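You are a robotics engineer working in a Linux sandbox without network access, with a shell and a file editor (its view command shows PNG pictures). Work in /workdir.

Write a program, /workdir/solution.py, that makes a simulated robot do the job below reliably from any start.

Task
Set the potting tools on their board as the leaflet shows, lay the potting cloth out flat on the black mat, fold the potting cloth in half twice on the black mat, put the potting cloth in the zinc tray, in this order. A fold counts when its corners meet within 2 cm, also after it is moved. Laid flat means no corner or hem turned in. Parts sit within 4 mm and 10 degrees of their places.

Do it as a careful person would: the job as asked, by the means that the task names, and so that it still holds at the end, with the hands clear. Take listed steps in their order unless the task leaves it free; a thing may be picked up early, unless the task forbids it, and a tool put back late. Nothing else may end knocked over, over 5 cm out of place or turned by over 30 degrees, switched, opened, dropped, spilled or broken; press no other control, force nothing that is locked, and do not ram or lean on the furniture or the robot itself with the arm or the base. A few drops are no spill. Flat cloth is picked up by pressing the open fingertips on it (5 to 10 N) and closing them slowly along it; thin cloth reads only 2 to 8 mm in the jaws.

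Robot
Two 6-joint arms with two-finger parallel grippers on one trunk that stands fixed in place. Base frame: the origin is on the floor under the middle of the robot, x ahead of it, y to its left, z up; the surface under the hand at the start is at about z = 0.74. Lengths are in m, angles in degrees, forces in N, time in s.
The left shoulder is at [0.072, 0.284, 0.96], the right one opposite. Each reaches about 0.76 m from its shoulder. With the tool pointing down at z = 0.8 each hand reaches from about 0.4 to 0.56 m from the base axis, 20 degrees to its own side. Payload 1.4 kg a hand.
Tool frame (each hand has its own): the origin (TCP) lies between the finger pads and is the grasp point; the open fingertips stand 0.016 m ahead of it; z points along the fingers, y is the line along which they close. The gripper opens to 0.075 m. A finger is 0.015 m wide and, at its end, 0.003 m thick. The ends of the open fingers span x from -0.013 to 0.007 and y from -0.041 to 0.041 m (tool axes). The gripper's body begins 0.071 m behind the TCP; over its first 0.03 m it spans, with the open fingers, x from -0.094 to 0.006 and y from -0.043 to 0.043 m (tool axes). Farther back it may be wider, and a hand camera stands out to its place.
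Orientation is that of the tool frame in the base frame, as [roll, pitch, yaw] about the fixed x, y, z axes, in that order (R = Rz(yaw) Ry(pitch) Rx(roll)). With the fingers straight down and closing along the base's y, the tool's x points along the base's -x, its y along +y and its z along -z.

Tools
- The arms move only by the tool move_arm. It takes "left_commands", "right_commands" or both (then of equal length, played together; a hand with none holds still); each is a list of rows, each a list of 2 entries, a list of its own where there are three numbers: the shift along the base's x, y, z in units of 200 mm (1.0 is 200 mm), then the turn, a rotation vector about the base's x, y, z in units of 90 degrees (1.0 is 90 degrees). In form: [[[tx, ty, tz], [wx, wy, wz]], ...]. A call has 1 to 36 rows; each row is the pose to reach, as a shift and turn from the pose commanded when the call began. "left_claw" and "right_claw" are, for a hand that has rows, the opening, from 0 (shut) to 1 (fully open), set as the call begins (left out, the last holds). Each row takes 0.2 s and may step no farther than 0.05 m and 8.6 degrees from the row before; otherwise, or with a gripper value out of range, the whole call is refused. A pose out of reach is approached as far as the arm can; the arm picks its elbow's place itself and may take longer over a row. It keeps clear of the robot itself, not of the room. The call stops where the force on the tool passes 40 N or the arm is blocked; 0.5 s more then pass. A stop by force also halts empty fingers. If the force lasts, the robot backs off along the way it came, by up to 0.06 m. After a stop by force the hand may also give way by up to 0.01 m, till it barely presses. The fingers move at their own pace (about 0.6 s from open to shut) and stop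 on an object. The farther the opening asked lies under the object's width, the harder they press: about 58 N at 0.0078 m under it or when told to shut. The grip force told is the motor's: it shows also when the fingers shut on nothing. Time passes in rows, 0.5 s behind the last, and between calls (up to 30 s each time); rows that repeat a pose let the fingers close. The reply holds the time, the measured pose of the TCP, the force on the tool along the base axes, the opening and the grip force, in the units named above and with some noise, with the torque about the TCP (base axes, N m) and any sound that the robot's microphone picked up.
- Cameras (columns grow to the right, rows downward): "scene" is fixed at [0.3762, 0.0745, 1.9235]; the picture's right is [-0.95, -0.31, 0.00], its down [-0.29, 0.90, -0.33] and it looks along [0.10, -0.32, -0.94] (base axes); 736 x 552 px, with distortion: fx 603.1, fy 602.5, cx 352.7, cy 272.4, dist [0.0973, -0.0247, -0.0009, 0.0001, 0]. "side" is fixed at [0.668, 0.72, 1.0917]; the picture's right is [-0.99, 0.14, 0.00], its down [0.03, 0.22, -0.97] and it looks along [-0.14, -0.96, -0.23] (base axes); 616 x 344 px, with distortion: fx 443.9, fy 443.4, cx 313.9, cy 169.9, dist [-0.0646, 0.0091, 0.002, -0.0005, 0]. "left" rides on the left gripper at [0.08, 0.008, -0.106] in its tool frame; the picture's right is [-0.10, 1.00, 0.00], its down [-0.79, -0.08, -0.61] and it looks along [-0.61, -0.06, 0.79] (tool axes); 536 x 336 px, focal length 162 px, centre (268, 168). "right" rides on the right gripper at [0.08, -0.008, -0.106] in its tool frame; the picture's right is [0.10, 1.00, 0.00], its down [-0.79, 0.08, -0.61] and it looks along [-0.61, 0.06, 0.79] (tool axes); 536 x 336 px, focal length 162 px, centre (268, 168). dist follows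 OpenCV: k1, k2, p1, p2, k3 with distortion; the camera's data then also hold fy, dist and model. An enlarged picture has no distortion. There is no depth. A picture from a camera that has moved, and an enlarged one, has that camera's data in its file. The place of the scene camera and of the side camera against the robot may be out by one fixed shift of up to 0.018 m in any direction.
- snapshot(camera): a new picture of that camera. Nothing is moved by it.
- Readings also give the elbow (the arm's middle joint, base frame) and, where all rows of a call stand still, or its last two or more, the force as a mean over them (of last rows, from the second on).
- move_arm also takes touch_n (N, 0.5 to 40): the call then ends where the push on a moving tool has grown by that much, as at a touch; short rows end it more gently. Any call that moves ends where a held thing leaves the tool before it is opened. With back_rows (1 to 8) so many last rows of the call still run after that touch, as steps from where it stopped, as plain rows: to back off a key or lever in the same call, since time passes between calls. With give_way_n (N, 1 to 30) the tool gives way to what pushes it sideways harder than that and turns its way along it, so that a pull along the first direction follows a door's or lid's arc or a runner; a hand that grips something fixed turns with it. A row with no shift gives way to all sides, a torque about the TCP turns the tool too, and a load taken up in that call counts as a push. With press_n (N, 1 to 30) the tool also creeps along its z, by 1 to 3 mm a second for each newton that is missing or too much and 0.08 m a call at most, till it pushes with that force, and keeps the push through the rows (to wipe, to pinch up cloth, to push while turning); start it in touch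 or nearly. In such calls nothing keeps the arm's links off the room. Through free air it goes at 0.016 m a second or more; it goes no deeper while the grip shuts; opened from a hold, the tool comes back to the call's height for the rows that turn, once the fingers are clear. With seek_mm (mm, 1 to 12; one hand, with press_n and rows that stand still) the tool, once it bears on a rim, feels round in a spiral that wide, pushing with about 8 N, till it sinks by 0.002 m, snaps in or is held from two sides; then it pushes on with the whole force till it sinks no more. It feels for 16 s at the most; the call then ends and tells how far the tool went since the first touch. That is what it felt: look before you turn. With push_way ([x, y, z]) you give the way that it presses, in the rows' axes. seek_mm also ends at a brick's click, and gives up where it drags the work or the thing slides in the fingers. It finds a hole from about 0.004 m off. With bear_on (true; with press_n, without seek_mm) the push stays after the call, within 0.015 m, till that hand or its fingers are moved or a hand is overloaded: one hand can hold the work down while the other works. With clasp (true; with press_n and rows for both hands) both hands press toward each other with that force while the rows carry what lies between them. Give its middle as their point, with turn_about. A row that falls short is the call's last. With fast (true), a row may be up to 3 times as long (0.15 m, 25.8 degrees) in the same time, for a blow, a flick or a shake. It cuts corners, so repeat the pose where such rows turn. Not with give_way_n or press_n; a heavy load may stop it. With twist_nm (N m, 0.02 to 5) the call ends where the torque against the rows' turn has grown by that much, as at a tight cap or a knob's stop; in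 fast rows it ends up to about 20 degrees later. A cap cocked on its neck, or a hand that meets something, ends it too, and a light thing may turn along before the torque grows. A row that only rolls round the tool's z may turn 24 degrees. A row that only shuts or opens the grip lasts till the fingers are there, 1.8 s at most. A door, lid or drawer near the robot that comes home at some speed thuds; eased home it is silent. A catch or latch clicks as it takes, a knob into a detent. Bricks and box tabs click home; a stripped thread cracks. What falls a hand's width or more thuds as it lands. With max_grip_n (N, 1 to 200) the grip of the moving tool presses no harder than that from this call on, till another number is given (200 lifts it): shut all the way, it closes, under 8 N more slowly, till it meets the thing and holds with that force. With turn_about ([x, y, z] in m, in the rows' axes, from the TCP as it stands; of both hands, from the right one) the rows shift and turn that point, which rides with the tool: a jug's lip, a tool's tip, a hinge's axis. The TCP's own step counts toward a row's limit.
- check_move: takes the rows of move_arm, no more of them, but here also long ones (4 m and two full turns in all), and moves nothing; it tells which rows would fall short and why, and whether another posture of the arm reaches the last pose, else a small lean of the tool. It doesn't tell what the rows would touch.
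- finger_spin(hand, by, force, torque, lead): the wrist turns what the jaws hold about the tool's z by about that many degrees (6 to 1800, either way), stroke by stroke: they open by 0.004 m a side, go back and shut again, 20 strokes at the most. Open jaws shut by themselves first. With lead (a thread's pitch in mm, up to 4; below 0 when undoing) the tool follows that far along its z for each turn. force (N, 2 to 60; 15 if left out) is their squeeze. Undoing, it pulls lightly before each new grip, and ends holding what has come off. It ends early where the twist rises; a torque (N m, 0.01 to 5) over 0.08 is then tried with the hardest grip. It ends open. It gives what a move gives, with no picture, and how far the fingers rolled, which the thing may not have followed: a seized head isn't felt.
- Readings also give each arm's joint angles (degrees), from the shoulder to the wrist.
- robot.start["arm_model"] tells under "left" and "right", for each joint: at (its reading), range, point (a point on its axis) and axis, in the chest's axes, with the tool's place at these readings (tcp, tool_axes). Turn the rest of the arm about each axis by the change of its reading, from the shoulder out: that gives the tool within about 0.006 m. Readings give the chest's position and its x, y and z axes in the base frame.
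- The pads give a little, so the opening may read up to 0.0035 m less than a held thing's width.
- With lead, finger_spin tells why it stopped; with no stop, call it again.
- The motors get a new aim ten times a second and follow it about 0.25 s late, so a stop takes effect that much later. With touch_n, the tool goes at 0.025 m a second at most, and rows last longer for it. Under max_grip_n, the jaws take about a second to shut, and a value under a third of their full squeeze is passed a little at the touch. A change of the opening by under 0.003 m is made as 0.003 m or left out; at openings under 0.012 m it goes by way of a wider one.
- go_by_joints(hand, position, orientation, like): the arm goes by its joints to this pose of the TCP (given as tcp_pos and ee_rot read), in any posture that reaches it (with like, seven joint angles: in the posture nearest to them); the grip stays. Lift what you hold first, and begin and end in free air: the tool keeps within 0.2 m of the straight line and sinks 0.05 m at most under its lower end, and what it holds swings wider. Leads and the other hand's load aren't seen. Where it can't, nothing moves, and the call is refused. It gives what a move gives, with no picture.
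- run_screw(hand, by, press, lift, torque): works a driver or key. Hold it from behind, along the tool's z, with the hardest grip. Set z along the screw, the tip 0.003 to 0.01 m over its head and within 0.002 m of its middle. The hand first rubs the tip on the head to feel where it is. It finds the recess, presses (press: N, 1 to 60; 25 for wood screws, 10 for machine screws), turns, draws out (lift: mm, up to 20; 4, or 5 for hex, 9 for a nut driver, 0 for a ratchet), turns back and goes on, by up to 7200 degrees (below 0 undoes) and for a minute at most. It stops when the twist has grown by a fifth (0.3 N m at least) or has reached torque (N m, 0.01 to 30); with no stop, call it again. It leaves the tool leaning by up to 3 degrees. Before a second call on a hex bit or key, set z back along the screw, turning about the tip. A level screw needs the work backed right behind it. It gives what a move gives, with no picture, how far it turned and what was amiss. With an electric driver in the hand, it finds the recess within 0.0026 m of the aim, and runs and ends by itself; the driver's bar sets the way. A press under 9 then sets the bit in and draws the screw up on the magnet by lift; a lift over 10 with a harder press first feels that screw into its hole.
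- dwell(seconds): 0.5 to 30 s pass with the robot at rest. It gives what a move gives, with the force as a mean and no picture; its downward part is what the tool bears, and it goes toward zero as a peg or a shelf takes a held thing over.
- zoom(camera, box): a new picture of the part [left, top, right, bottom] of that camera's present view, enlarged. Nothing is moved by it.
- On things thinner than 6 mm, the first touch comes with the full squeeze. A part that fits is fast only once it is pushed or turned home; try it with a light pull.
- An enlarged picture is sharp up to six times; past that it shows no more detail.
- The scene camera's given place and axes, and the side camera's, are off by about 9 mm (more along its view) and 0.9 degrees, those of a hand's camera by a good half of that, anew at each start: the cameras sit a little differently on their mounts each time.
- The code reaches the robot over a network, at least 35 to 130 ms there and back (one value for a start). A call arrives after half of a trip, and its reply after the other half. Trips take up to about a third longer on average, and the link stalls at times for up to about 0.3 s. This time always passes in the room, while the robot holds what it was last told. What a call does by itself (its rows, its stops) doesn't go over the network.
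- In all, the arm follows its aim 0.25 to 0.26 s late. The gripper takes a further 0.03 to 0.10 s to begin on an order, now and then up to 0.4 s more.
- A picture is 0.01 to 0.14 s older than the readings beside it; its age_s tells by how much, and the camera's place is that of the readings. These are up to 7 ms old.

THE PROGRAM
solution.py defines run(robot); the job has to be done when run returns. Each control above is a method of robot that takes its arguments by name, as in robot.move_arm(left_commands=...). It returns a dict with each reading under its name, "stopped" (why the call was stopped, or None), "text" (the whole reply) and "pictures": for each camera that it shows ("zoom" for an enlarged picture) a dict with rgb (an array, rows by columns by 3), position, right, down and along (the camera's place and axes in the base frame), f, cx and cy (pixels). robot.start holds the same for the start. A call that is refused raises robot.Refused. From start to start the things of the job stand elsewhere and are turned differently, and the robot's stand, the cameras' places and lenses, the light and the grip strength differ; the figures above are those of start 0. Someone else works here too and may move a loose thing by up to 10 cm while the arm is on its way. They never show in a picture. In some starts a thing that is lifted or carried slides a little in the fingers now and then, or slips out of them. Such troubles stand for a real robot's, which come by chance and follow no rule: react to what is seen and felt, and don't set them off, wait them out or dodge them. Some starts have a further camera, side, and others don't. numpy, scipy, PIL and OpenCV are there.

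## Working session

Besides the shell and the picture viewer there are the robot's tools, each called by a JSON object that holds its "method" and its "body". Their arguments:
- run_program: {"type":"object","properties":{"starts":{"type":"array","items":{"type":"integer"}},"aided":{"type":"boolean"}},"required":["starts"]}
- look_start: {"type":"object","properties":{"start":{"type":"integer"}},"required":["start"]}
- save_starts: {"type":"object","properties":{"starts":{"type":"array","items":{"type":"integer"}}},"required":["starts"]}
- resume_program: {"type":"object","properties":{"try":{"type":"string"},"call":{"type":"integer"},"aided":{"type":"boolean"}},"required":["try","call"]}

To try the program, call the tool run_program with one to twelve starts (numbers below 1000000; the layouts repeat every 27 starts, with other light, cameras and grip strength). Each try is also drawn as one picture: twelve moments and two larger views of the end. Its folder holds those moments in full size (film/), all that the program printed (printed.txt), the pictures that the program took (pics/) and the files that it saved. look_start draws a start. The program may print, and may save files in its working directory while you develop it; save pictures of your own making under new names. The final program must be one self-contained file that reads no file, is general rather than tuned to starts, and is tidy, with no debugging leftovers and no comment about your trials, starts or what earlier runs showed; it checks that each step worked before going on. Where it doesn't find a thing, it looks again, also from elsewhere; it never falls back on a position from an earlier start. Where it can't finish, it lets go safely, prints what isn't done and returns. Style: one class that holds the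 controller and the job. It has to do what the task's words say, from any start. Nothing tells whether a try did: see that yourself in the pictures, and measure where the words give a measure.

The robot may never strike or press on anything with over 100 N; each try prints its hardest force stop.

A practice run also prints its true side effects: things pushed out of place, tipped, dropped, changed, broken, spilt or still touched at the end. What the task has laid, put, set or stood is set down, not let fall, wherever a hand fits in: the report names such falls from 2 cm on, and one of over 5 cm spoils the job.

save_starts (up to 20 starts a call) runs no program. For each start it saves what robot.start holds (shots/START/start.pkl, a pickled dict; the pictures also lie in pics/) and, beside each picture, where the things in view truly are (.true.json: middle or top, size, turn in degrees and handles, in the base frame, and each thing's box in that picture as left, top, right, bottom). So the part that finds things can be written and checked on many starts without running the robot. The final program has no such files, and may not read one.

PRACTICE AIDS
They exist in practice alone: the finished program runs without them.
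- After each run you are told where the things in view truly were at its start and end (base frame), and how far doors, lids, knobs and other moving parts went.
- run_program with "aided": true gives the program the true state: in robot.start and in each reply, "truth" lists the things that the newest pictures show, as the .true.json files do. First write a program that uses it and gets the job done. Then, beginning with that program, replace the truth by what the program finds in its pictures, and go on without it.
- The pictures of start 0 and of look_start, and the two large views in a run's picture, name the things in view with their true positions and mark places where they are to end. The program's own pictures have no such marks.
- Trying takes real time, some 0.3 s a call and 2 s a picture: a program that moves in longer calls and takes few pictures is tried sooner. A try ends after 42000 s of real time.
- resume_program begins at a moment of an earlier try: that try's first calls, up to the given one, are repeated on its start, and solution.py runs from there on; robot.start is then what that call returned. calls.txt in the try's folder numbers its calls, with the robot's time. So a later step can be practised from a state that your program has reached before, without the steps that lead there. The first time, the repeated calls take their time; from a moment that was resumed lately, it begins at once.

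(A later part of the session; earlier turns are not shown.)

{"method": "run_program", "body": {"starts": [124,126,129,131,132,134,121,127,136,142,145,33], "aided": true}}

```text
start 124: the program ran to its end; ended at 2296 s after 1370 calls; force stops 0; side effects: none; picture: runs/090_start124/film.png
truly, at the start (base frame, m): tool board middle [0.379, 0.268, 0.751], turned 43.0 degrees; red mini spade middle [0.453, -0.461, 0.753], turned 154.0 degrees; yellow mini rake middle [0.383, -0.607, 0.754], turned 154.0 degrees; blue mini brush middle [0.479, -0.413, 0.753], turned 154.0 degrees; purple mini dibber middle [0.407, -0.558, 0.753], turned 154.0 degrees; white mini fork middle [0.429, -0.509, 0.753], turned 154.0 degrees; squeeze bottle middle [0.329, -0.418, 0.807], turned 64.0 degrees; air blower middle [0.362, -0.352, 0.8], turned 64.0 degrees; sealed powder tub middle [0.296, -0.485, 0.767], turned 64.0 degrees; twine spool middle [0.264, -0.551, 0.769], turned 64.0 degrees; potting cloth middle [0.444, -0.108, 0.768], its own corners [[0.386, 0.001, 0.75], [0.437, -0.094, 0.743], [0.509, -0.23, 0.746], [0.403, -0.024, 0.778]], 19% lying open; black mat top [0.386, -0.05, 0.742], turned -90.0 degrees; kit tray top [0.389, -0.489, 0.744], turned 64.0 degrees; zinc tray middle [0.389, -0.489, 0.748], turned 64.0 degrees
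truly, at the end (base frame, m): tool board middle [0.392, 0.297, 0.751], turned 41.0 degrees; red mini spade middle [0.485, 0.181, 0.765], turned 41.0 degrees; yellow mini rake middle [0.459, 0.21, 0.766], turned 41.0 degrees; blue mini brush middle [0.433, 0.238, 0.765], turned 41.0 degrees; purple mini dibber middle [0.405, 0.27, 0.764], turned 41.0 degrees; white mini fork middle [0.38, 0.302, 0.764], turned 41.0 degrees; squeeze bottle middle [0.272, 0.372, 0.812], turned 41.0 degrees; air blower middle [0.335, 0.427, 0.804], turned 40.0 degrees; sealed powder tub middle [0.316, 0.319, 0.773], turned 40.0 degrees; twine spool middle [0.38, 0.375, 0.774], turned 39.0 degrees; potting cloth middle [0.394, -0.486, 0.748], its own corners [[0.366, -0.364, 0.755], [0.375, -0.364, 0.745], [0.366, -0.364, 0.748], [0.359, -0.365, 0.753]], 27% lying open; black mat top [0.386, -0.05, 0.742], turned -90.0 degrees; kit tray top [0.386, -0.489, 0.744], turned 63.0 degrees

start 126: the program ran to its end; ended at 1412 s after 867 calls; force stops 1, the hardest at 41 N; side effects: none; picture: runs/090_start126/film.png
truly, at the start (base frame, m): tool board middle [0.394, 0.494, 0.75], turned 87.0 degrees; red mini spade middle [0.426, -0.37, 0.753], turned 89.0 degrees; yellow mini rake middle [0.264, -0.369, 0.754], turned 89.0 degrees; blue mini brush middle [0.48, -0.372, 0.753], turned 89.0 degrees; purple mini dibber middle [0.318, -0.37, 0.753], turned 89.0 degrees; white mini fork middle [0.372, -0.369, 0.753], turned 89.0 degrees; squeeze bottle middle [0.411, -0.239, 0.807], turned -1.0 degrees; air blower middle [0.484, -0.24, 0.8], turned -1.0 degrees; sealed powder tub middle [0.337, -0.238, 0.767], turned -1.0 degrees; twine spool middle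 [0.263, -0.237, 0.769], turned -1.0 degrees; potting cloth middle [0.454, 0.105, 0.769], its own corners [[0.371, 0.161, 0.763], [0.446, 0.096, 0.743], [0.565, 0.02, 0.743], [0.392, 0.13, 0.783]], 17% lying open; black mat top [0.386, 0.15, 0.742], turned -90.0 degrees; kit tray top [0.373, -0.324, 0.744], turned -1.0 degrees; zinc tray middle [0.373, -0.324, 0.748], turned -1.0 degrees
truly, at the end (base frame, m): tool board middle [0.393, 0.494, 0.75], turned 87.0 degrees; red mini spade middle [0.542, 0.481, 0.763], turned 87.0 degrees; yellow mini rake middle [0.502, 0.483, 0.764], turned 86.0 degrees; blue mini brush middle [0.465, 0.483, 0.763], turned 86.0 degrees; purple mini dibber middle [0.423, 0.486, 0.763], turned 86.0 degrees; white mini fork middle [0.385, 0.49, 0.763], turned 87.0 degrees; squeeze bottle middle [0.255, 0.461, 0.811], turned 91.0 degrees; air blower middle [0.261, 0.542, 0.804], turned 87.0 degrees; sealed powder tub middle [0.324, 0.455, 0.772], turned 87.0 degrees; twine spool middle [0.331, 0.54, 0.773], turned 88.0 degrees; potting cloth middle [0.371, -0.325, 0.747], its own corners [[0.443, -0.218, 0.745], [0.437, -0.22, 0.745], [0.443, -0.227, 0.75], [0.45, -0.228, 0.746]], 27% lying open; black mat top [0.386, 0.15, 0.742], turned -90.0 degrees; kit tray top [0.373, -0.324, 0.744], turned -1.0 degrees

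start 129: the program ran to its end; ended at 2120 s after 1329 calls; force stops 1, the hardest at 40 N; side effects: none; picture: runs/090_start129/film.png
truly, at the start (base frame, m): tool board middle [0.483, 0.59, 0.751], turned -177.0 degrees; red mini spade middle [0.523, -0.248, 0.753], turned 90.0 degrees; yellow mini rake middle [0.361, -0.25, 0.754], turned 90.0 degrees; blue mini brush middle [0.577, -0.25, 0.753], turned 90.0 degrees; purple mini dibber middle [0.415, -0.25, 0.753], turned 90.0 degrees; white mini fork middle [0.469, -0.248, 0.753], turned 90.0 degrees; squeeze bottle middle [0.505, -0.118, 0.807], turned 0.0 degrees; air blower middle [0.579, -0.117, 0.8], turned 0.0 degrees; sealed powder tub middle [0.431, -0.118, 0.767], turned 0.0 degrees; twine spool middle [0.357, -0.119, 0.769], turned 0.0 degrees; potting cloth middle [0.398, 0.185, 0.767], its own corners [[0.29, 0.256, 0.743], [0.379, 0.18, 0.743], [0.498, 0.078, 0.743], [0.345, 0.243, 0.762]], 19% lying open; black mat top [0.436, 0.2, 0.742], turned -90.0 degrees; kit tray top [0.468, -0.203, 0.744], turned 0.0 degrees; zinc tray middle [0.468, -0.203, 0.748], turned 0.0 degrees
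truly, at the end (base frame, m): tool board middle [0.483, 0.589, 0.751], turned -177.0 degrees; red mini spade middle [0.48, 0.739, 0.763], turned -177.0 degrees; yellow mini rake middle [0.484, 0.701, 0.765], turned -177.0 degrees; blue mini brush middle [0.488, 0.66, 0.764], turned -175.0 degrees; purple mini dibber middle [0.489, 0.618, 0.764], turned -177.0 degrees; white mini fork middle [0.489, 0.58, 0.764], turned -177.0 degrees; squeeze bottle middle [0.533, 0.458, 0.813], turned -171.0 degrees; air blower middle [0.45, 0.452, 0.806], turned -175.0 degrees; sealed powder tub middle [0.528, 0.526, 0.773], turned -173.0 degrees; twine spool middle [0.445, 0.522, 0.774], turned -175.0 degrees; potting cloth middle [0.459, -0.202, 0.747], its own corners [[0.374, -0.113, 0.747], [0.398, -0.122, 0.749], [0.379, -0.104, 0.749], [0.385, -0.114, 0.771]], 27% lying open; black mat top [0.436, 0.2, 0.742], turned -90.0 degrees; kit tray top [0.469, -0.203, 0.744], turned 0.0 degrees

start 131: the program ran to its end; ended at 2551 s after 1574 calls; force stops 0; side effects: potting cloth is still touched; picture: runs/090_start131/film.png
truly, at the start (base frame, m): tool board middle [0.506, 0.44, 0.751], turned 14.0 degrees; red mini spade middle [0.473, -0.411, 0.753], turned -5.0 degrees; yellow mini rake middle [0.486, -0.249, 0.754], turned -5.0 degrees; blue mini brush middle [0.466, -0.465, 0.753], turned -5.0 degrees; purple mini dibber middle [0.481, -0.303, 0.753], turned -5.0 degrees; white mini fork middle [0.478, -0.357, 0.753], turned -5.0 degrees; squeeze bottle middle [0.604, -0.405, 0.807], turned -95.0 degrees; air blower middle [0.597, -0.479, 0.8], turned -95.0 degrees; sealed powder tub middle [0.611, -0.332, 0.767], turned -95.0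 degrees; twine spool middle [0.617, -0.258, 0.769], turned -95.0 degrees; potting cloth middle [0.456, 0.016, 0.765], its own corners [[0.358, 0.098, 0.749], [0.441, 0.023, 0.743], [0.541, -0.096, 0.743], [0.409, 0.055, 0.782]], 20% lying open; black mat top [0.436, 0.1, 0.742], turned -90.0 degrees; kit tray top [0.523, -0.361, 0.744], turned -95.0 degrees; zinc tray middle [0.523, -0.361, 0.748], turned -95.0 degrees
truly, at the end (base frame, m): tool board middle [0.486, 0.504, 0.751], turned 14.0 degrees; red mini spade middle [0.516, 0.357, 0.765], turned 12.0 degrees; yellow mini rake middle [0.505, 0.396, 0.766], turned 14.0 degrees; blue mini brush middle [0.495, 0.435, 0.764], turned 14.0 degrees; purple mini dibber middle [0.486, 0.474, 0.764], turned 14.0 degrees; white mini fork middle [0.48, 0.512, 0.764], turned 14.0 degrees; squeeze bottle middle [0.415, 0.625, 0.811], turned 12.0 degrees; air blower middle [0.494, 0.647, 0.804], turned 12.0 degrees; sealed powder tub middle [0.43, 0.56, 0.772], turned 13.0 degrees; twine spool middle [0.511, 0.579, 0.774], turned 13.0 degrees; potting cloth middle [0.423, 0.099, 0.745], its own corners [[0.258, 0.3, 0.743], [0.25, -0.055, 0.759], [0.583, -0.108, 0.75], [0.496, 0.198, 0.743]], 88% lying open; black mat top [0.436, 0.1, 0.742], turned -90.0 degrees; kit tray top [0.523, -0.361, 0.744], turned -95.0 degrees

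start 132: the program ran to its end; ended at 1476 s after 911 calls; force stops 0; side effects: none; picture: runs/090_start132/film.png
truly, at the start (base frame, m): tool board middle [0.358, 0.545, 0.751], turned -22.0 degrees; red mini spade middle [0.493, -0.239, 0.753], turned -174.0 degrees; yellow mini rake middle [0.51, -0.4, 0.754], turned -174.0 degrees; blue mini brush middle [0.49, -0.185, 0.753], turned -174.0 degrees; purple mini dibber middle [0.505, -0.347, 0.753], turned -174.0 degrees; white mini fork middle [0.498, -0.293, 0.753], turned -174.0 degrees; squeeze bottle middle [0.365, -0.269, 0.807], turned 96.0 degrees; air blower middle [0.358, -0.195, 0.8], turned 96.0 degrees; sealed powder tub middle [0.372, -0.343, 0.767], turned 96.0 degrees; twine spool middle [0.38, -0.416, 0.769], turned 96.0 degrees; potting cloth middle [0.471, 0.133, 0.773], its own corners [[0.371, 0.185, 0.749], [0.467, 0.125, 0.743], [0.583, 0.063, 0.743], [0.389, 0.17, 0.781]], 16% lying open; black mat top [0.386, 0.15, 0.742], turned -90.0 degrees; kit tray top [0.453, -0.297, 0.744], turned 96.0 degrees; zinc tray middle [0.453, -0.297, 0.748], turned 96.0 degrees
truly, at the end (base frame, m): tool board middle [0.364, 0.56, 0.751], turned -22.0 degrees; red mini spade middle [0.3, 0.423, 0.765], turned -23.0 degrees; yellow mini rake middle [0.317, 0.461, 0.766], turned -22.0 degrees; blue mini brush middle [0.329, 0.497, 0.764], turned -22.0 degrees; purple mini dibber middle [0.347, 0.536, 0.764], turned -22.0 degrees; white mini fork middle [0.365, 0.572, 0.764], turned -22.0 degrees; squeeze bottle middle [0.378, 0.703, 0.811], turned -21.0 degrees; air blower middle [0.454, 0.671, 0.804], turned -24.0 degrees; sealed powder tub middle [0.351, 0.639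, 0.772], turned -23.0 degrees; twine spool middle [0.429, 0.605, 0.774], turned -22.0 degrees; potting cloth middle [0.454, -0.304, 0.747], its own corners [[0.371, -0.207, 0.746], [0.373, -0.212, 0.745], [0.374, -0.21, 0.751], [0.38, -0.202, 0.748]], 27% lying open; black mat top [0.386, 0.15, 0.742], turned -90.0 degrees; kit tray top [0.453, -0.297, 0.744], turned 96.0 degrees

start 134: the program ran to its end; ended at 1594 s after 982 calls; force stops 0; side effects: none; picture: runs/090_start134/film.png
truly, at the start (base frame, m): tool board middle [0.524, 0.33, 0.751], turned 157.0 degrees; red mini spade middle [0.414, -0.475, 0.753], turned -12.0 degrees; yellow mini rake middle [0.447, -0.317, 0.754], turned -12.0 degrees; blue mini brush middle [0.4, -0.527, 0.753], turned -12.0 degrees; purple mini dibber middle [0.435, -0.369, 0.753], turned -12.0 degrees; white mini fork middle [0.425, -0.422, 0.753], turned -12.0 degrees; squeeze bottle middle [0.545, -0.486, 0.807], turned -102.0 degrees; air blower middle [0.529, -0.559, 0.8], turned -102.0 degrees; sealed powder tub middle [0.56, -0.414, 0.767], turned -102.0 degrees; twine spool middle [0.576, -0.342, 0.769], turned -102.0 degrees; potting cloth middle [0.555, -0.045, 0.767], its own corners [[0.461, 0.036, 0.744], [0.549, -0.06, 0.743], [0.64, -0.163, 0.743], [0.507, 0.006, 0.772]], 19% lying open; black mat top [0.486, 0.0, 0.742], turned -90.0 degrees; kit tray top [0.469, -0.432, 0.744], turned -102.0 degrees; zinc tray middle [0.469, -0.432, 0.748], turned -102.0 degrees
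truly, at the end (base frame, m): tool board middle [0.541, 0.324, 0.751], turned 158.0 degrees; red mini spade middle [0.602, 0.46, 0.763], turned 160.0 degrees; yellow mini rake middle [0.589, 0.423, 0.765], turned 159.0 degrees; blue mini brush middle [0.573, 0.387, 0.764], turned 157.0 degrees; purple mini dibber middle [0.559, 0.347, 0.764], turned 158.0 degrees; white mini fork middle [0.542, 0.312, 0.764], turned 158.0 degrees; squeeze bottle middle [0.53, 0.183, 0.813], turned 158.0 degrees; air blower middle [0.452, 0.214, 0.806], turned 158.0 degrees; sealed powder tub middle [0.554, 0.246, 0.773], turned 158.0 degrees; twine spool middle [0.479, 0.279, 0.775], turned 157.0 degrees; potting cloth middle [0.464, -0.435, 0.748], its own corners [[0.417, -0.315, 0.746], [0.425, -0.317, 0.747], [0.411, -0.329, 0.752], [0.414, -0.32, 0.745]], 27% lying open; black mat top [0.486, 0.0, 0.742], turned -90.0 degrees; kit tray top [0.469, -0.432, 0.744], turned -102.0 degrees

start 121: the program ran to its end; ended at 2528 s after 1538 calls; force stops 0; side effects: potting cloth is still touched; picture: runs/090_start121/film.png
truly, at the start (base frame, m): tool board middle [0.419, 0.427, 0.75], turned -46.0 degrees; red mini spade middle [0.375, -0.384, 0.754], turned -20.0 degrees; yellow mini rake middle [0.428, -0.231, 0.756], turned -20.0 degrees; blue mini brush middle [0.355, -0.434, 0.754], turned -19.0 degrees; purple mini dibber middle [0.409, -0.282, 0.755], turned -20.0 degrees; white mini fork middle [0.393, -0.334, 0.754], turned -20.0 degrees; squeeze bottle middle [0.503, -0.412, 0.808], turned -110.0 degrees; air blower middle [0.479, -0.482, 0.8], turned -110.0 degrees; sealed powder tub middle [0.528, -0.342, 0.769], turned -110.0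 degrees; twine spool middle [0.553, -0.273, 0.771], turned -110.0 degrees; potting cloth middle [0.432, 0.008, 0.764], its own corners [[0.34, 0.112, 0.747], [0.425, 0.008, 0.743], [0.529, -0.088, 0.743], [0.39, 0.084, 0.769]], 22% lying open; black mat top [0.436, 0.0, 0.742], turned -90.0 degrees; kit tray top [0.436, -0.349, 0.745], turned -110.0 degrees; zinc tray middle [0.436, -0.349, 0.749], turned -110.0 degrees
truly, at the end (base frame, m): tool board middle [0.419, 0.427, 0.75], turned -46.0 degrees; red mini spade middle [0.309, 0.327, 0.763], turned -45.0 degrees; yellow mini rake middle [0.336, 0.357, 0.764], turned -45.0 degrees; blue mini brush middle [0.364, 0.386, 0.763], turned -46.0 degrees; purple mini dibber middle [0.393, 0.414, 0.763], turned -46.0 degrees; white mini fork middle [0.421, 0.438, 0.763], turned -45.0 degrees; squeeze bottle middle [0.487, 0.553, 0.811], turned -44.0 degrees; air blower middle [0.544, 0.494, 0.804], turned -44.0 degrees; sealed powder tub middle [0.436, 0.505, 0.772], turned -68.0 degrees; twine spool middle [0.495, 0.445, 0.773], turned -44.0 degrees; potting cloth middle [0.454, -0.012, 0.743], its own corners [[0.632, -0.205, 0.743], [0.633, 0.168, 0.759], [0.273, 0.176, 0.743], [0.281, -0.172, 0.759]], 99% lying open; black mat top [0.436, 0.0, 0.742], turned -90.0 degrees; kit tray top [0.403, -0.439, 0.744], turned -109.0 degrees; leaflet middle [0.777, 0.318, 0.873], turned -91.0 degrees

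start 127: the program ran to its end; ended at 2551 s after 1520 calls; force stops 0; side effects: none; picture: runs/090_start127/film.png
truly, at the start (base frame, m): tool board middle [0.506, 0.334, 0.752], turned -40.0 degrees; red mini spade middle [0.587, -0.391, 0.754], turned 59.0 degrees; yellow mini rake middle [0.447, -0.308, 0.756], turned 59.0 degrees; blue mini brush middle [0.632, -0.42, 0.754], turned 59.0 degrees; purple mini dibber middle [0.493, -0.336, 0.754], turned 59.0 degrees; white mini fork middle [0.54, -0.362, 0.754], turned 59.0 degrees; squeeze bottle middle [0.639, -0.27, 0.808], turned -31.0 degrees; air blower middle [0.703, -0.308, 0.801], turned -31.0 degrees; sealed powder tub middle [0.576, -0.232, 0.769], turned -31.0 degrees; twine spool middle [0.512, -0.194, 0.771], turned -31.0 degrees; potting cloth middle [0.507, 0.031, 0.766], its own corners [[0.403, 0.115, 0.743], [0.492, 0.038, 0.743], [0.601, -0.092, 0.743], [0.475, 0.079, 0.77]], 19% lying open; black mat top [0.486, 0.05, 0.742], turned -90.0 degrees; kit tray top [0.564, -0.324, 0.745], turned -31.0 degrees; zinc tray middle [0.564, -0.324, 0.749], turned -31.0 degrees
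truly, at the end (base frame, m): tool board middle [0.423, 0.449, 0.751], turned -34.0 degrees; red mini spade middle [0.333, 0.328, 0.765], turned -34.0 degrees; yellow mini rake middle [0.356, 0.363, 0.766], turned -34.0 degrees; blue mini brush middle [0.375, 0.394, 0.764], turned -34.0 degrees; purple mini dibber middle [0.4, 0.427, 0.764], turned -35.0 degrees; white mini fork middle [0.424, 0.461, 0.764], turned -34.0 degrees; squeeze bottle middle [0.464, 0.585, 0.811], turned 148.0 degrees; air blower middle [0.534, 0.537, 0.805], turned 147.0 degrees; sealed powder tub middle [0.425, 0.529, 0.772], turned 152.0 degrees; twine spool middle [0.494, 0.481, 0.774], turned 148.0 degrees; potting cloth middle [0.482, 0.043, 0.743], its own corners [[0.667, 0.229, 0.743], [0.305, 0.22, 0.762], [0.3, -0.143, 0.751], [0.658, -0.14, 0.759]], 100% lying open; black mat top [0.486, 0.05, 0.742], turned -90.0 degrees; kit tray top [0.518, -0.413, 0.744], turned -30.0 degrees

start 136: the program ran to its end; ended at 1687 s after 1051 calls; force stops 7, the hardest at 54 N; side effects: none; picture: runs/090_start136/film.png
truly, at the start (base frame, m): tool board middle [0.442, 0.427, 0.751], turned -147.0 degrees; red mini spade middle [0.462, -0.362, 0.753], turned -13.0 degrees; yellow mini rake middle [0.497, -0.204, 0.754], turned -13.0 degrees; blue mini brush middle [0.448, -0.414, 0.753], turned -13.0 degrees; purple mini dibber middle [0.484, -0.256, 0.753], turned -13.0 degrees; white mini fork middle [0.474, -0.309, 0.753], turned -13.0 degrees; squeeze bottle middle [0.593, -0.374, 0.807], turned -103.0 degrees; air blower middle [0.576, -0.446, 0.8], turned -103.0 degrees; sealed powder tub middle [0.609, -0.302, 0.767], turned -103.0 degrees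; twine spool middle [0.625, -0.23, 0.769], turned -103.0 degrees; potting cloth middle [0.44, 0.089, 0.764], its own corners [[0.339, 0.162, 0.743], [0.428, 0.092, 0.743], [0.546, 0.012, 0.743], [0.366, 0.131, 0.77]], 20% lying open; black mat top [0.436, 0.1, 0.742], turned -90.0 degrees; kit tray top [0.518, -0.319, 0.744], turned -103.0 degrees; zinc tray middle [0.518, -0.319, 0.748], turned -103.0 degrees
truly, at the end (base frame, m): tool board middle [0.43, 0.449, 0.751], turned -148.0 degrees; red mini spade middle [0.356, 0.578, 0.763], turned -148.0 degrees; yellow mini rake middle [0.378, 0.544, 0.765], turned -148.0 degrees; blue mini brush middle [0.399, 0.514, 0.764], turned -148.0 degrees; purple mini dibber middle [0.42, 0.479, 0.764], turned -148.0 degrees; white mini fork middle [0.44, 0.445, 0.764], turned -148.0 degrees; squeeze bottle middle [0.537, 0.357, 0.813], turned -149.0 degrees; air blower middle [0.465, 0.313, 0.806], turned -152.0 degrees; sealed powder tub middle [0.5, 0.416, 0.773], turned -145.0 degrees; twine spool middle [0.429, 0.371, 0.775], turned -152.0 degrees; potting cloth middle [0.522, -0.322, 0.747], its own corners [[0.47, -0.206, 0.749], [0.468, -0.215, 0.752], [0.457, -0.214, 0.745], [0.471, -0.206, 0.747]], 28% lying open; black mat top [0.436, 0.1, 0.742], turned -90.0 degrees; kit tray top [0.518, -0.321, 0.744], turned -103.0 degrees

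start 142: the program ran to its end; ended at 2201 s after 1365 calls; force stops 0; side effects: none; picture: runs/090_start142/film.png
truly, at the start (base frame, m): tool board middle [0.513, 0.44, 0.751], turned 73.0 degrees; red mini spade middle [0.514, -0.367, 0.753], turned 74.0 degrees; yellow mini rake middle [0.357, -0.325, 0.754], turned 74.0 degrees; blue mini brush middle [0.565, -0.384, 0.753], turned 74.0 degrees; purple mini dibber middle [0.409, -0.34, 0.753], turned 74.0 degrees; white mini fork middle [0.462, -0.352, 0.753], turned 74.0 degrees; squeeze bottle middle [0.532, -0.237, 0.807], turned -16.0 degrees; air blower middle [0.604, -0.257, 0.8], turned -16.0 degrees; sealed powder tub middle [0.461, -0.217, 0.767], turned -16.0 degrees; twine spool middle [0.39, -0.197, 0.769], turned -16.0 degrees; potting cloth middle [0.507, 0.081, 0.77], its own corners [[0.405, 0.145, 0.771], [0.497, 0.084, 0.743], [0.609, 0.014, 0.743], [0.423, 0.128, 0.775]], 18% lying open; black mat top [0.486, 0.15, 0.742], turned -90.0 degrees; kit tray top [0.474, -0.309, 0.744], turned -16.0 degrees; zinc tray middle [0.474, -0.309, 0.748], turned -16.0 degrees
truly, at the end (base frame, m): tool board middle [0.532, 0.463, 0.751], turned 72.0 degrees; red mini spade middle [0.672, 0.413, 0.765], turned 72.0 degrees; yellow mini rake middle [0.632, 0.423, 0.766], turned 72.0 degrees; blue mini brush middle [0.595, 0.436, 0.764], turned 72.0 degrees; purple mini dibber middle [0.558, 0.446, 0.764], turned 72.0 degrees; white mini fork middle [0.522, 0.461, 0.764], turned 72.0 degrees; squeeze bottle middle [0.391, 0.468, 0.812], turned 73.0 degrees; air blower middle [0.417, 0.547, 0.805], turned 72.0 degrees; sealed powder tub middle [0.457, 0.445, 0.773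], turned 72.0 degrees; twine spool middle [0.482, 0.523, 0.774], turned 72.0 degrees; potting cloth middle [0.469, -0.311, 0.747], its own corners [[0.415, -0.196, 0.746], [0.425, -0.195, 0.747], [0.413, -0.201, 0.751], [0.415, -0.198, 0.745]], 27% lying open; black mat top [0.486, 0.15, 0.742], turned -90.0 degrees; kit tray top [0.474, -0.309, 0.744], turned -16.0 degrees

start 145: the program ran to its end; ended at 23 s after 13 calls; force stops 0; side effects: none; picture: runs/090_start145/film.png
truly, at the start (base frame, m): tool board middle [0.452, 0.5, 0.751], turned 11.0 degrees; red mini spade middle [0.416, -0.09, 0.754], turned -85.0 degrees; yellow mini rake middle [0.577, -0.075, 0.756], turned -85.0 degrees; blue mini brush middle [0.362, -0.092, 0.754], turned -85.0 degrees; purple mini dibber middle [0.523, -0.079, 0.755], turned -85.0 degrees; white mini fork middle [0.469, -0.086, 0.755], turned -85.0 degrees; squeeze bottle middle [0.443, -0.219, 0.807], turned -175.0 degrees; air blower middle [0.37, -0.225, 0.8], turned -175.0 degrees; sealed powder tub middle [0.517, -0.212, 0.768], turned -175.0 degrees; twine spool middle [0.591, -0.206, 0.77], turned -175.0 degrees; potting cloth middle [0.389, 0.174, 0.764], its own corners [[0.319, 0.276, 0.745], [0.376, 0.201, 0.743], [0.467, 0.073, 0.743], [0.32, 0.233, 0.773]], 20% lying open; black mat top [0.436, 0.2, 0.742], turned -90.0 degrees; kit tray top [0.473, -0.13, 0.745], turned -175.0 degrees; zinc tray middle [0.473, -0.13, 0.749], turned -175.0 degrees
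truly, at the end (base frame, m): tool board middle [0.452, 0.5, 0.751], turned 11.0 degrees; red mini spade middle [0.416, -0.09, 0.754], turned -85.0 degrees; yellow mini rake middle [0.577, -0.075, 0.756], turned -85.0 degrees; blue mini brush middle [0.362, -0.092, 0.754], turned -85.0 degrees; purple mini dibber middle [0.523, -0.079, 0.755], turned -85.0 degrees; white mini fork middle [0.469, -0.086, 0.755], turned -85.0 degrees; squeeze bottle middle [0.443, -0.219, 0.807], turned -175.0 degrees; air blower middle [0.37, -0.225, 0.8], turned -175.0 degrees; sealed powder tub middle [0.517, -0.212, 0.768], turned -175.0 degrees; twine spool middle [0.591, -0.206, 0.77], turned -175.0 degrees; potting cloth middle [0.389, 0.174, 0.764], its own corners [[0.319, 0.276, 0.745], [0.376, 0.201, 0.743], [0.467, 0.073, 0.743], [0.32, 0.233, 0.773]], 20% lying open; black mat top [0.436, 0.2, 0.742], turned -90.0 degrees; kit tray top [0.473, -0.13, 0.745], turned -175.0 degrees

start 33: the program ran to its end; ended at 2475 s after 1475 calls; force stops 1, the hardest at 40 N; side effects: potting cloth is still touched; picture: runs/090_start33/film.png
truly, at the start (base frame, m): tool board middle [0.202, 0.525, 0.751], turned -40.0 degrees; red mini spade middle [0.477, 0.034, 0.755], turned -43.0 degrees; yellow mini rake middle [0.587, 0.152, 0.756], turned -43.0 degrees; blue mini brush middle [0.438, -0.004, 0.755], turned -43.0 degrees; purple mini dibber middle [0.55, 0.113, 0.755], turned -43.0 degrees; white mini fork middle [0.514, 0.073, 0.755], turned -43.0 degrees; squeeze bottle middle [0.583, -0.044, 0.808], turned -133.0 degrees; air blower middle [0.532, -0.098, 0.801], turned -133.0 degrees; sealed powder tub middle [0.634, 0.01, 0.768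], turned -133.0 degrees; twine spool middle [0.685, 0.064, 0.77], turned -133.0 degrees; potting cloth middle [0.408, 0.31, 0.766], its own corners [[0.274, 0.296, 0.743], [0.392, 0.304, 0.743], [0.561, 0.289, 0.743], [0.351, 0.321, 0.77]], 19% lying open; black mat top [0.379, 0.308, 0.742], turned -45.0 degrees; kit tray top [0.547, 0.042, 0.745], turned -133.0 degrees
truly, at the end (base frame, m): tool board middle [0.137, 0.587, 0.75], turned -42.0 degrees; red mini spade middle [0.031, 0.478, 0.763], turned -42.0 degrees; yellow mini rake middle [0.057, 0.51, 0.764], turned -42.0 degrees; blue mini brush middle [0.084, 0.541, 0.763], turned -42.0 degrees; purple mini dibber middle [0.112, 0.571, 0.763], turned -43.0 degrees; white mini fork middle [0.14, 0.598, 0.763], turned -43.0 degrees; squeeze bottle middle [0.196, 0.716, 0.811], turned -39.0 degrees; air blower middle [0.261, 0.66, 0.804], turned -37.0 degrees; sealed powder tub middle [0.152, 0.665, 0.772], turned -42.0 degrees; twine spool middle [0.212, 0.608, 0.773], turned -39.0 degrees; potting cloth middle [0.418, 0.179, 0.751], its own corners [[0.409, -0.053, 0.76], [0.237, 0.233, 0.743], [0.514, 0.34, 0.756], [0.522, 0.11, 0.754]], 64% lying open; black mat top [0.379, 0.308, 0.742], turned -45.0 degrees; kit tray top [0.596, -0.01, 0.744], turned -134.0 degrees; zinc tray middle [0.596, -0.01, 0.748], turned -134.0 degrees
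```

```bash
cd /workdir; cat runs/090_start145/dev.txt | head -30; ls runs/090_start145/ runs/090_start145/pics; python sm.py runs/090_start*
```

```text
survey 0.00 1
survey 0.00 0
survey 0.00 0
survey 0.00 0
survey 0.00 2
UNDONE ['finding mat, board and tray', 'setting the tools on their board', 'laying out and folding the cloth and putting it in the tray']
CRASH Traceback (most recent call last):
  File "solution.py", line 3629, in guarded
    try: return f(*a)
                ~^^^^
  File "solution.py", line 3643, in dev_done
    j.picture('scene');log('END',[dev_seat(j,it)[5:] for it in KIT],j.strayed('board'),j.strayed('tray'),pairs(j));times(j)
                                                                    ~~~~~~~~~^^^^^^^^^
  File "solution.py", line 2482, in strayed
    return (self.homes[name] - getattr(self, name))[:3, 3] * [1, 1, 0]
            ~~~~~~~~~~^^^^^^
KeyError: 'board'

runs/090_start145/:
calls.txt
dev.txt
film
film.png
pics
printed.txt
solution.py

runs/090_start145/pics:
000_left.json
000_left.png
000_right.json
000_right.png
000_scene.json
000_scene.png
000_side.json
000_side.png
005_scene.json
005_scene.png
007_scene.json
007_scene.png
009_scene.json
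009_scene.png
011_scene.json
011_scene.png
013_scene.json
013_scene.png
014_scene.json
014_scene.png
_start121 <items 826> R0:.21 R1:.64 R2:.71 S1[s72>s72] R4:.82 R5:.79 S5[s126>s64] R11:.84 S9[s78>s20] R21:.96 R22:.78 S4[s50>s6] <flat 1662> <fold1 1710> <strip 1787> <fold2 1847> R42:.27 R43:.48 S1[s97>s97] R45:.78 S4[s141>s61] R50:.83 S9[s93>s26] R60:.97 R61:.79 S1[s71>s71]
_start124 <items 854> R0:.18 R1:.55 S7[s89>s27] R9:.96 S7[s72>s29] R17:.97 R18:.81 S7[s62>s24] R26:.96 S7[s79>s27] R34:.98 R35:.77 S2[s47>m4] <flat 2000> <fold1 2045> <strip 2128> <fold2 2197>
_start126 <items 813> R0:.17 R1:.36 R2:.60 S4[s36>n7] <flat 1078> <fold1 1126> <strip 1230> <fold2 1293>
_start127 <items 896> R0:.19 R1:.40 R2:.68 R3:.71 R4:.70 S7[s76>m20] R12:.98 R13:.81 S5[s89>s4] <flat 1568> <fold1 1615> <strip 1758> R35:.17 R36:.24 R37:.57 R38:.75 S6[s109>s50] R45:.91 S5[s89>s67] R51:.90 R52:.66 S2[s49>s12]
_start129 <items 853> R0:.18 R1:.41 R2:.30 R3:.35 R4:.28 R5:.24 R6:.47 S5[s73>s64] R12:.83 S5[s52>m21] R18:1.01 R19:.74 S6[s53>s6] <flat 1777> <fold1 1827> <strip 1947> <fold2 2006>
_start131 <items 891> R0:.19 R1:.48 S6[s63>m21] R8:.99 R9:.74 S5[s81>s5] <flat 1376> <fold1 1425> <strip 1532> R29:.44 R30:.54 S3[s32>s7] <flat 1768> <fold1 1817> <strip 1926> R48:.46 R49:.57 R50:.76 R51:.73 R52:.68 R53:.67 S6[s160>m78]
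_start132 <items 806> R0:.16 R1:.37 R2:.71 S9[s66>s7] <flat 1187> <fold1 1233> <strip 1348> <fold2 1408>
_start134 <items 881> R0:.18 R1:.30 R2:.67 S4[s33>d6] <flat 1157> <fold1 1202> <strip 1371> <fold2 1432>
_start136 <items 852> R0:.19 R1:.49 R2:.34 R3:.48 R4:.66 R5:.73 S5[s45>d7] <flat 1311> <fold1 1360> <strip 1442> <fold2 1513>
_start142 <items 1256> R0:.18 R1:.48 S9[s59>m20] R11:1.00 R12:.76 S6[s126>d4] <flat 1855> <fold1 1906> <strip 2007> <fold2 2079>
_start145 
0_start33 <items 773> R0:.19 R1:.22 R2:.46 R3:.71 R4:.58 R5:.59 S1[s137>s137] R7:.77 R8:.89 S2[s152>s53] R11:.92 R12:.66 S2[s104>s87] R15:.79 S9[s102>n5] <flat 1709> <fold1 1758> <strip 1885> <fold2 1953> R45:.28 R46:.37 R47:.38 R48:.41 R49:.55 R50:.55 R51:.60
```

View /workdir/runs/090_start145/pics/007_scene.png

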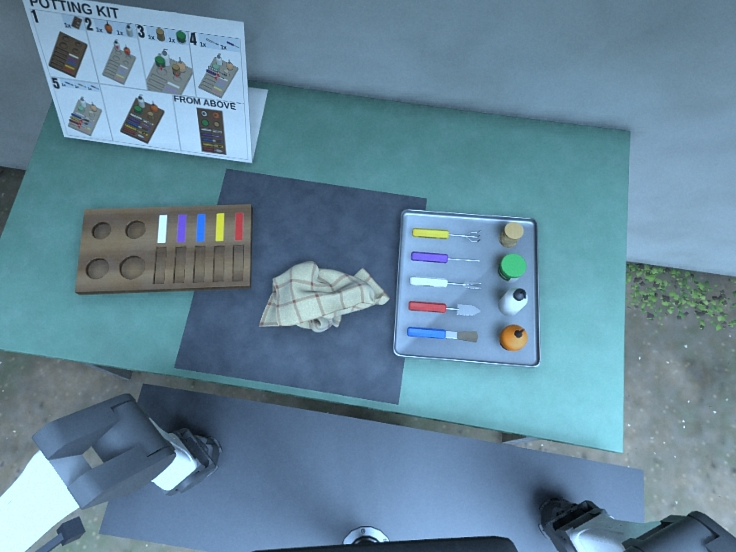

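```bash
cd /workdir && sed -n 1,130p src/m_room.py; grep -n "def find_board" -A48 src/*.py | cut -d- -f3- 
```

```text
    # ------------------------------------------------------------ making room on the mat

    def intrusion(self, T, half):
        """How far the board or the tray, at this pose, reaches onto the mat from its side."""
        P = apply(inverse(self.table_frame()) @ T, box_outline((0, 0), half, 0.005)[0])
        return MAT_HALF[1] - (np.sign(P[:, 1].mean()) * P[np.abs(P[:, 0]) < MAT_HALF[0] - 0.01, 1]).min(initial=1)

    def off_table(self, T, half):
        """How far the board or the tray, at this pose, is from standing safely on the table, in sight and clear of the leaflet."""
        x, y, _ = apply(inverse(self.table_frame()), T[:3, 3])
        outline, scene = apply(T, box_outline((0, 0), half, 0.02)[0]), moved_camera(self.scene, self.scene_pose)
        leaflet = distance_to(self.furniture()["leaflet"][0], outline).min()
        return max(0.0, -0.15 - x, abs(y) - 0.6, 0.01 - leaflet) + 0.1 * max(0.85 - in_view(scene, project(scene, outline)).mean(), 0)

    def haul(self, hand, start, by):
        """Moves the tool on against a load, with the motors leading by as much as the joints trail; tells whether it got there."""
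        lead, count = np.zeros(6), math.ceil(norm(by) / 0.012)
        for s in np.minimum(np.arange(1, count + 4) / count, 1):
            goal = shifted(start, s * np.asarray(by))
            q = self.angles_for(hand, goal)[0]
            stopped, miss = self.play({hand: [q + lead]}), norm(pose_change(self.where(hand), goal)[0])
            if stopped or miss > 0.04 or (s == 1 and miss < 0.003):
                break
            lead += 0.7 * (q - self.motor_angles(hand) - self.errors[hand][6:12] * self.sense[hand])
        log('   haul', hand, np.round(np.asarray(by) * 1e3), 'miss %.1f' % (miss * 1e3), np.degrees(lead).round(1), self.reading[hand + '_ft_force'])  # DEV
        return miss < 0.006

    def plan_shove(self, by, aside=0.0):
        """How shut fingers push the board by a shift, along a line through its middle or a little aside of that."""
        way, best = unit(by), NS(cost=math.inf, by=by)
        local = way @ self.board[:3, :2]
        k = np.argmax(np.abs(local) / BOARD_HALF)
        normal, depth = self.board[:3, k] * np.sign(local[k]), BOARD_HALF[k] / abs(local[k])
        if abs(local[k]) < 0.88 or abs(aside - depth * local[1 - k]) > BOARD_HALF[1 - k] - 0.025:
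            return best
        point, balls = lift_to(self.board[:3, 3] - depth * way + aside * self.board[:3, 1 - k], MAT_Z + 0.006), hand_balls(0.0)
        for hand in HANDS:
            T = tip_poses(turn(heading(point - SHOULDER[hand]) * UP) @ STANCES, point)
            T = T[T[:, 2, 2] < -0.55]
            centres = placed(T, balls[:, :3]) - point
            ahead = np.where(centres[..., 2] + point[2] < BOARD_Z + 0.4 * balls[:, 3], centres @ normal + balls[:, 3], -1)
            contact = centres[np.arange(len(T)), ahead.argmax(1)] + balls[ahead.argmax(1), 3:] * normal
            T[:, :2, 3] -= (contact + SHOVE_RUN * way)[:, :2]
            slack, room = self.pose_quality(hand, np.concatenate([T, pose(p=0.06 * UP) @ T, pose(p=SHOVE_RUN * way) @ T]), 0.0,
                                            ("table", "board", "heap", OTHER[hand]))
            slack = np.minimum(slack.reshape(3, -1).min(0), self.angles_for(hand, pose(p=by + 0.02 * way) @ T)[1])
            room = room.reshape(3, -1).min(0)
            cost = (1 + T[:, 2, 2] + 40 * ahead.max(1) + 4 * np.maximum(0.25 - slack, 0) + 60 * np.maximum(0.03 - room, 0)
                    + 3 * (1 - abs(local[k])) + 60 * abs(aside) + 50 * ((slack < 0.04) | (room < 0.012)))
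            if cost.min() < best.cost:
                best = NS(cost=float(cost.min()), hand=hand, pose=T[cost.argmin()], by=by, act=self.shove)
        return best

    def shove(self, plan):
        hand = plan.hand
        self.travel(hand, shifted(plan.pose, 0.07 * UP), 0.0, still=3)
        fit = self.fit_board(self.picture("scene"), self.board)
        log('   shove', hand, np.round(plan.by * 1e3), 'cost %.1f' % plan.cost, 'lean %.0f' % np.degrees(np.arccos(-plan.pose[2, 2])), 'share %.2f' % fit.share, fit.good)  # DEV
        if fit.share > 0.5 and not self.follow({hand: [plan.pose]}, 0.015):
            self.haul(hand, plan.pose, plan.by + SHOVE_RUN * unit(plan.by))
            self.regain_aim(hand)
        back = shifted(self.where(hand), -0.012 * unit(plan.by))
        self.follow({hand: [back, shifted(back, 0.07 * UP)]}, 0.02, still=0)
        self.park()
        self.track_furniture(self.picture("scene"), ours=True)

    def tug(self, hand, T, by, width, lift):
        """Grips a rim or a rib of about this width at a tool pose, lifts it a little and draws it by a shift."""
        if not self.follow({hand: [T]}, 0.012, free=bool(lift)):
            self.settle(hand, T, 0.002, 2)
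            self.work_jaws([hand], 0, 2, max_grip_n=45)
            log('   rim', self.gap(hand), np.round((self.where(hand) - T)[:3, 3] * 1e3, 1))  # DEV
            if 0.25 * width < self.gap(hand) < width + 0.004:
                start = self.where(hand)
                if lift:
                    self.haul(hand, start, lift * UP)
                self.haul(hand, shifted(start, lift * UP), by)
                self.follow({hand: [shifted(self.where(hand), -lift * UP)]}, 0.005, free=False)
        self.work_jaws([hand], RIM_GAP)
        self.follow({hand: self.eased(hand, np.array([shifted(self.where(hand), z * UP) for z in (0.025, 0.07)]))}, 0.025, still=0)

    def plan_pull(self, by):
        """How a hand takes the empty board by the rib between its first two slots and draws it, slots first, by a shift."""
        T = tip_poses(np.array([hand_axes(heading(self.board[:, 0]), lean) for lean in np.radians(np.arange(20, 47, 2))]), apply(self.board, RIB))
        plans = []
        for hand in HANDS:
            slack, room = np.reshape(self.pose_quality(hand, np.concatenate([T, pose(p=by) @ T]), RIM_GAP, ("board", OTHER[hand])), (2, 2, -1)).min(1)
            cost = 1 + T[:, 2, 2] + 4 * np.maximum(0.3 - slack, 0) + 50 * ((slack < 0.04) | (room < 0.008))
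            plans.append(NS(cost=float(cost.min()), hand=hand, pose=T[cost.argmin()], by=by, act=self.pull))
        return min(plans, key=lambda plan: plan.cost)

    def pull(self, plan):
        hand, neighbour = plan.hand, KIT[4]
        self.travel(hand, self.hover_over(hand, plan.pose), RIM_GAP, still=0)
        self.follow({hand: [plan.pose @ STAND_OFF]}, 0.03, still=3)
        seat = self.look_at_seat(hand, neighbour)
        log('   pull', hand, np.round(plan.by * 1e3), 'cost %.1f' % plan.cost, 'lean %.0f' % np.degrees(np.arccos(-plan.pose[2, 2])))  # DEV
        if seat is not None:
            self.tug(hand, seat @ inverse(self.board @ neighbour.seat) @ plan.pose, plan.by, RIB_WIDTH, 0.0)
        self.park()
        self.track_furniture(self.picture("scene"), ours=True)

    def plan_board_return(self):
        """The easiest push that brings the board back to about where it stood."""
        back = self.strayed("board")
        ends = [0.028 * np.r_[direction(heading(back) + a), 0] for a in np.radians(np.arange(105, 256, 25))]
        for asides in ((0.0,), (0.0, 0.025, -0.025)):
            plan = min((self.plan_shove(back + end, aside) for end in ends for aside in asides), key=lambda p: p.cost + 5 * norm(p.by))
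            if plan.cost < 2:
                break
        return plan

    def plan_board_aside(self):
        """The best move of the empty board off the mat and within reach: a short one, or one that can be undone when it is full."""
        board, poses, options = self.board, self.poses, []

        def out_of_reach(T):
            seats = np.array([(T @ item.seat)[:3, 3] for item in KIT])
            reach = np.linalg.norm((seats - SHOULDER["left"])[:, :2], axis=1) - [0.62 if item.upright else 0.65 for item in KIT]
            return max(*reach, 0.08 - distance_to(solid(pose(p=PLATFORM[0]), PLATFORM[1] + UP), seats).min(), 0)

        def unfit(T):
            return 30 * max(self.intrusion(T, BOARD_HALF) - 0.015, 0) + 100 * self.off_table(T, BOARD_HALF) + 60 * out_of_reach(T)

        def undoable(T):
            """Once off the mat, the board comes back only as far as the mat's edge."""
            home, away = (apply(inverse(self.table_frame()), P[:3, 3]) for P in (self.homes["board"], T))
            rest = MAT_HALF[1] + BOARD_HALF[0] - home[1]
            return self.intrusion(T, BOARD_HALF) > 0.008 or (cramped > 0.02 and (rest < 0 or math.hypot(rest, away[0] - home[0]) < STRAY + 0.003))
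src/b_vision.py:242:def find_board(cam, filled=()):
    """The board is sought with one of its tags, or of the handles in its filled slots, on that one's colour."""
    marks = [(colour, x) for colour in ("blue", "purple", "red", "white") for x in (TAG_X, SLOT_X)[:1 + (colour in filled)]]
    poses = np.concatenate([level_poses(places_of_colour(cam, colour, BOARD_Z, 0.01, "wood" * (colour == "white")), np.radians(np.arange(0, 360, 6)))
                            @ pose(p=[-x, -TAGS[colour], 0]) for colour, x in marks])
    pattern = BOARD_PATTERN + [(box_grid((SLOT_X, TAGS[colour]), (0.024, 0), 0.016, 0.008), colour, 0.16) for colour in filled]
    return best_match(cam, pattern, poses, 0.012, 0.1, 12) if len(poses) else (None, 0.0)


def find_tray(cam, known=None):
    """The tray's pose and score; of its two like headings, the one nearer to a known pose's."""
    places = box_grid(*(((0.45, 0.0), (0.39, 0.9)) if known is None else (known[:2, 3], (0.16, 0.16))), 0.02, TRAY_Z + 0.008)
    yaws = np.radians(np.arange(-90, 90, 9)) + (0 if known is None else heading(known[:, 0]))
    T, score = best_match(cam, TRAY_PATTERN, level_poses(places, yaws), 0.02, 0.16, 12)
    return shifted(T, [0, 0, -0.008]), score
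```

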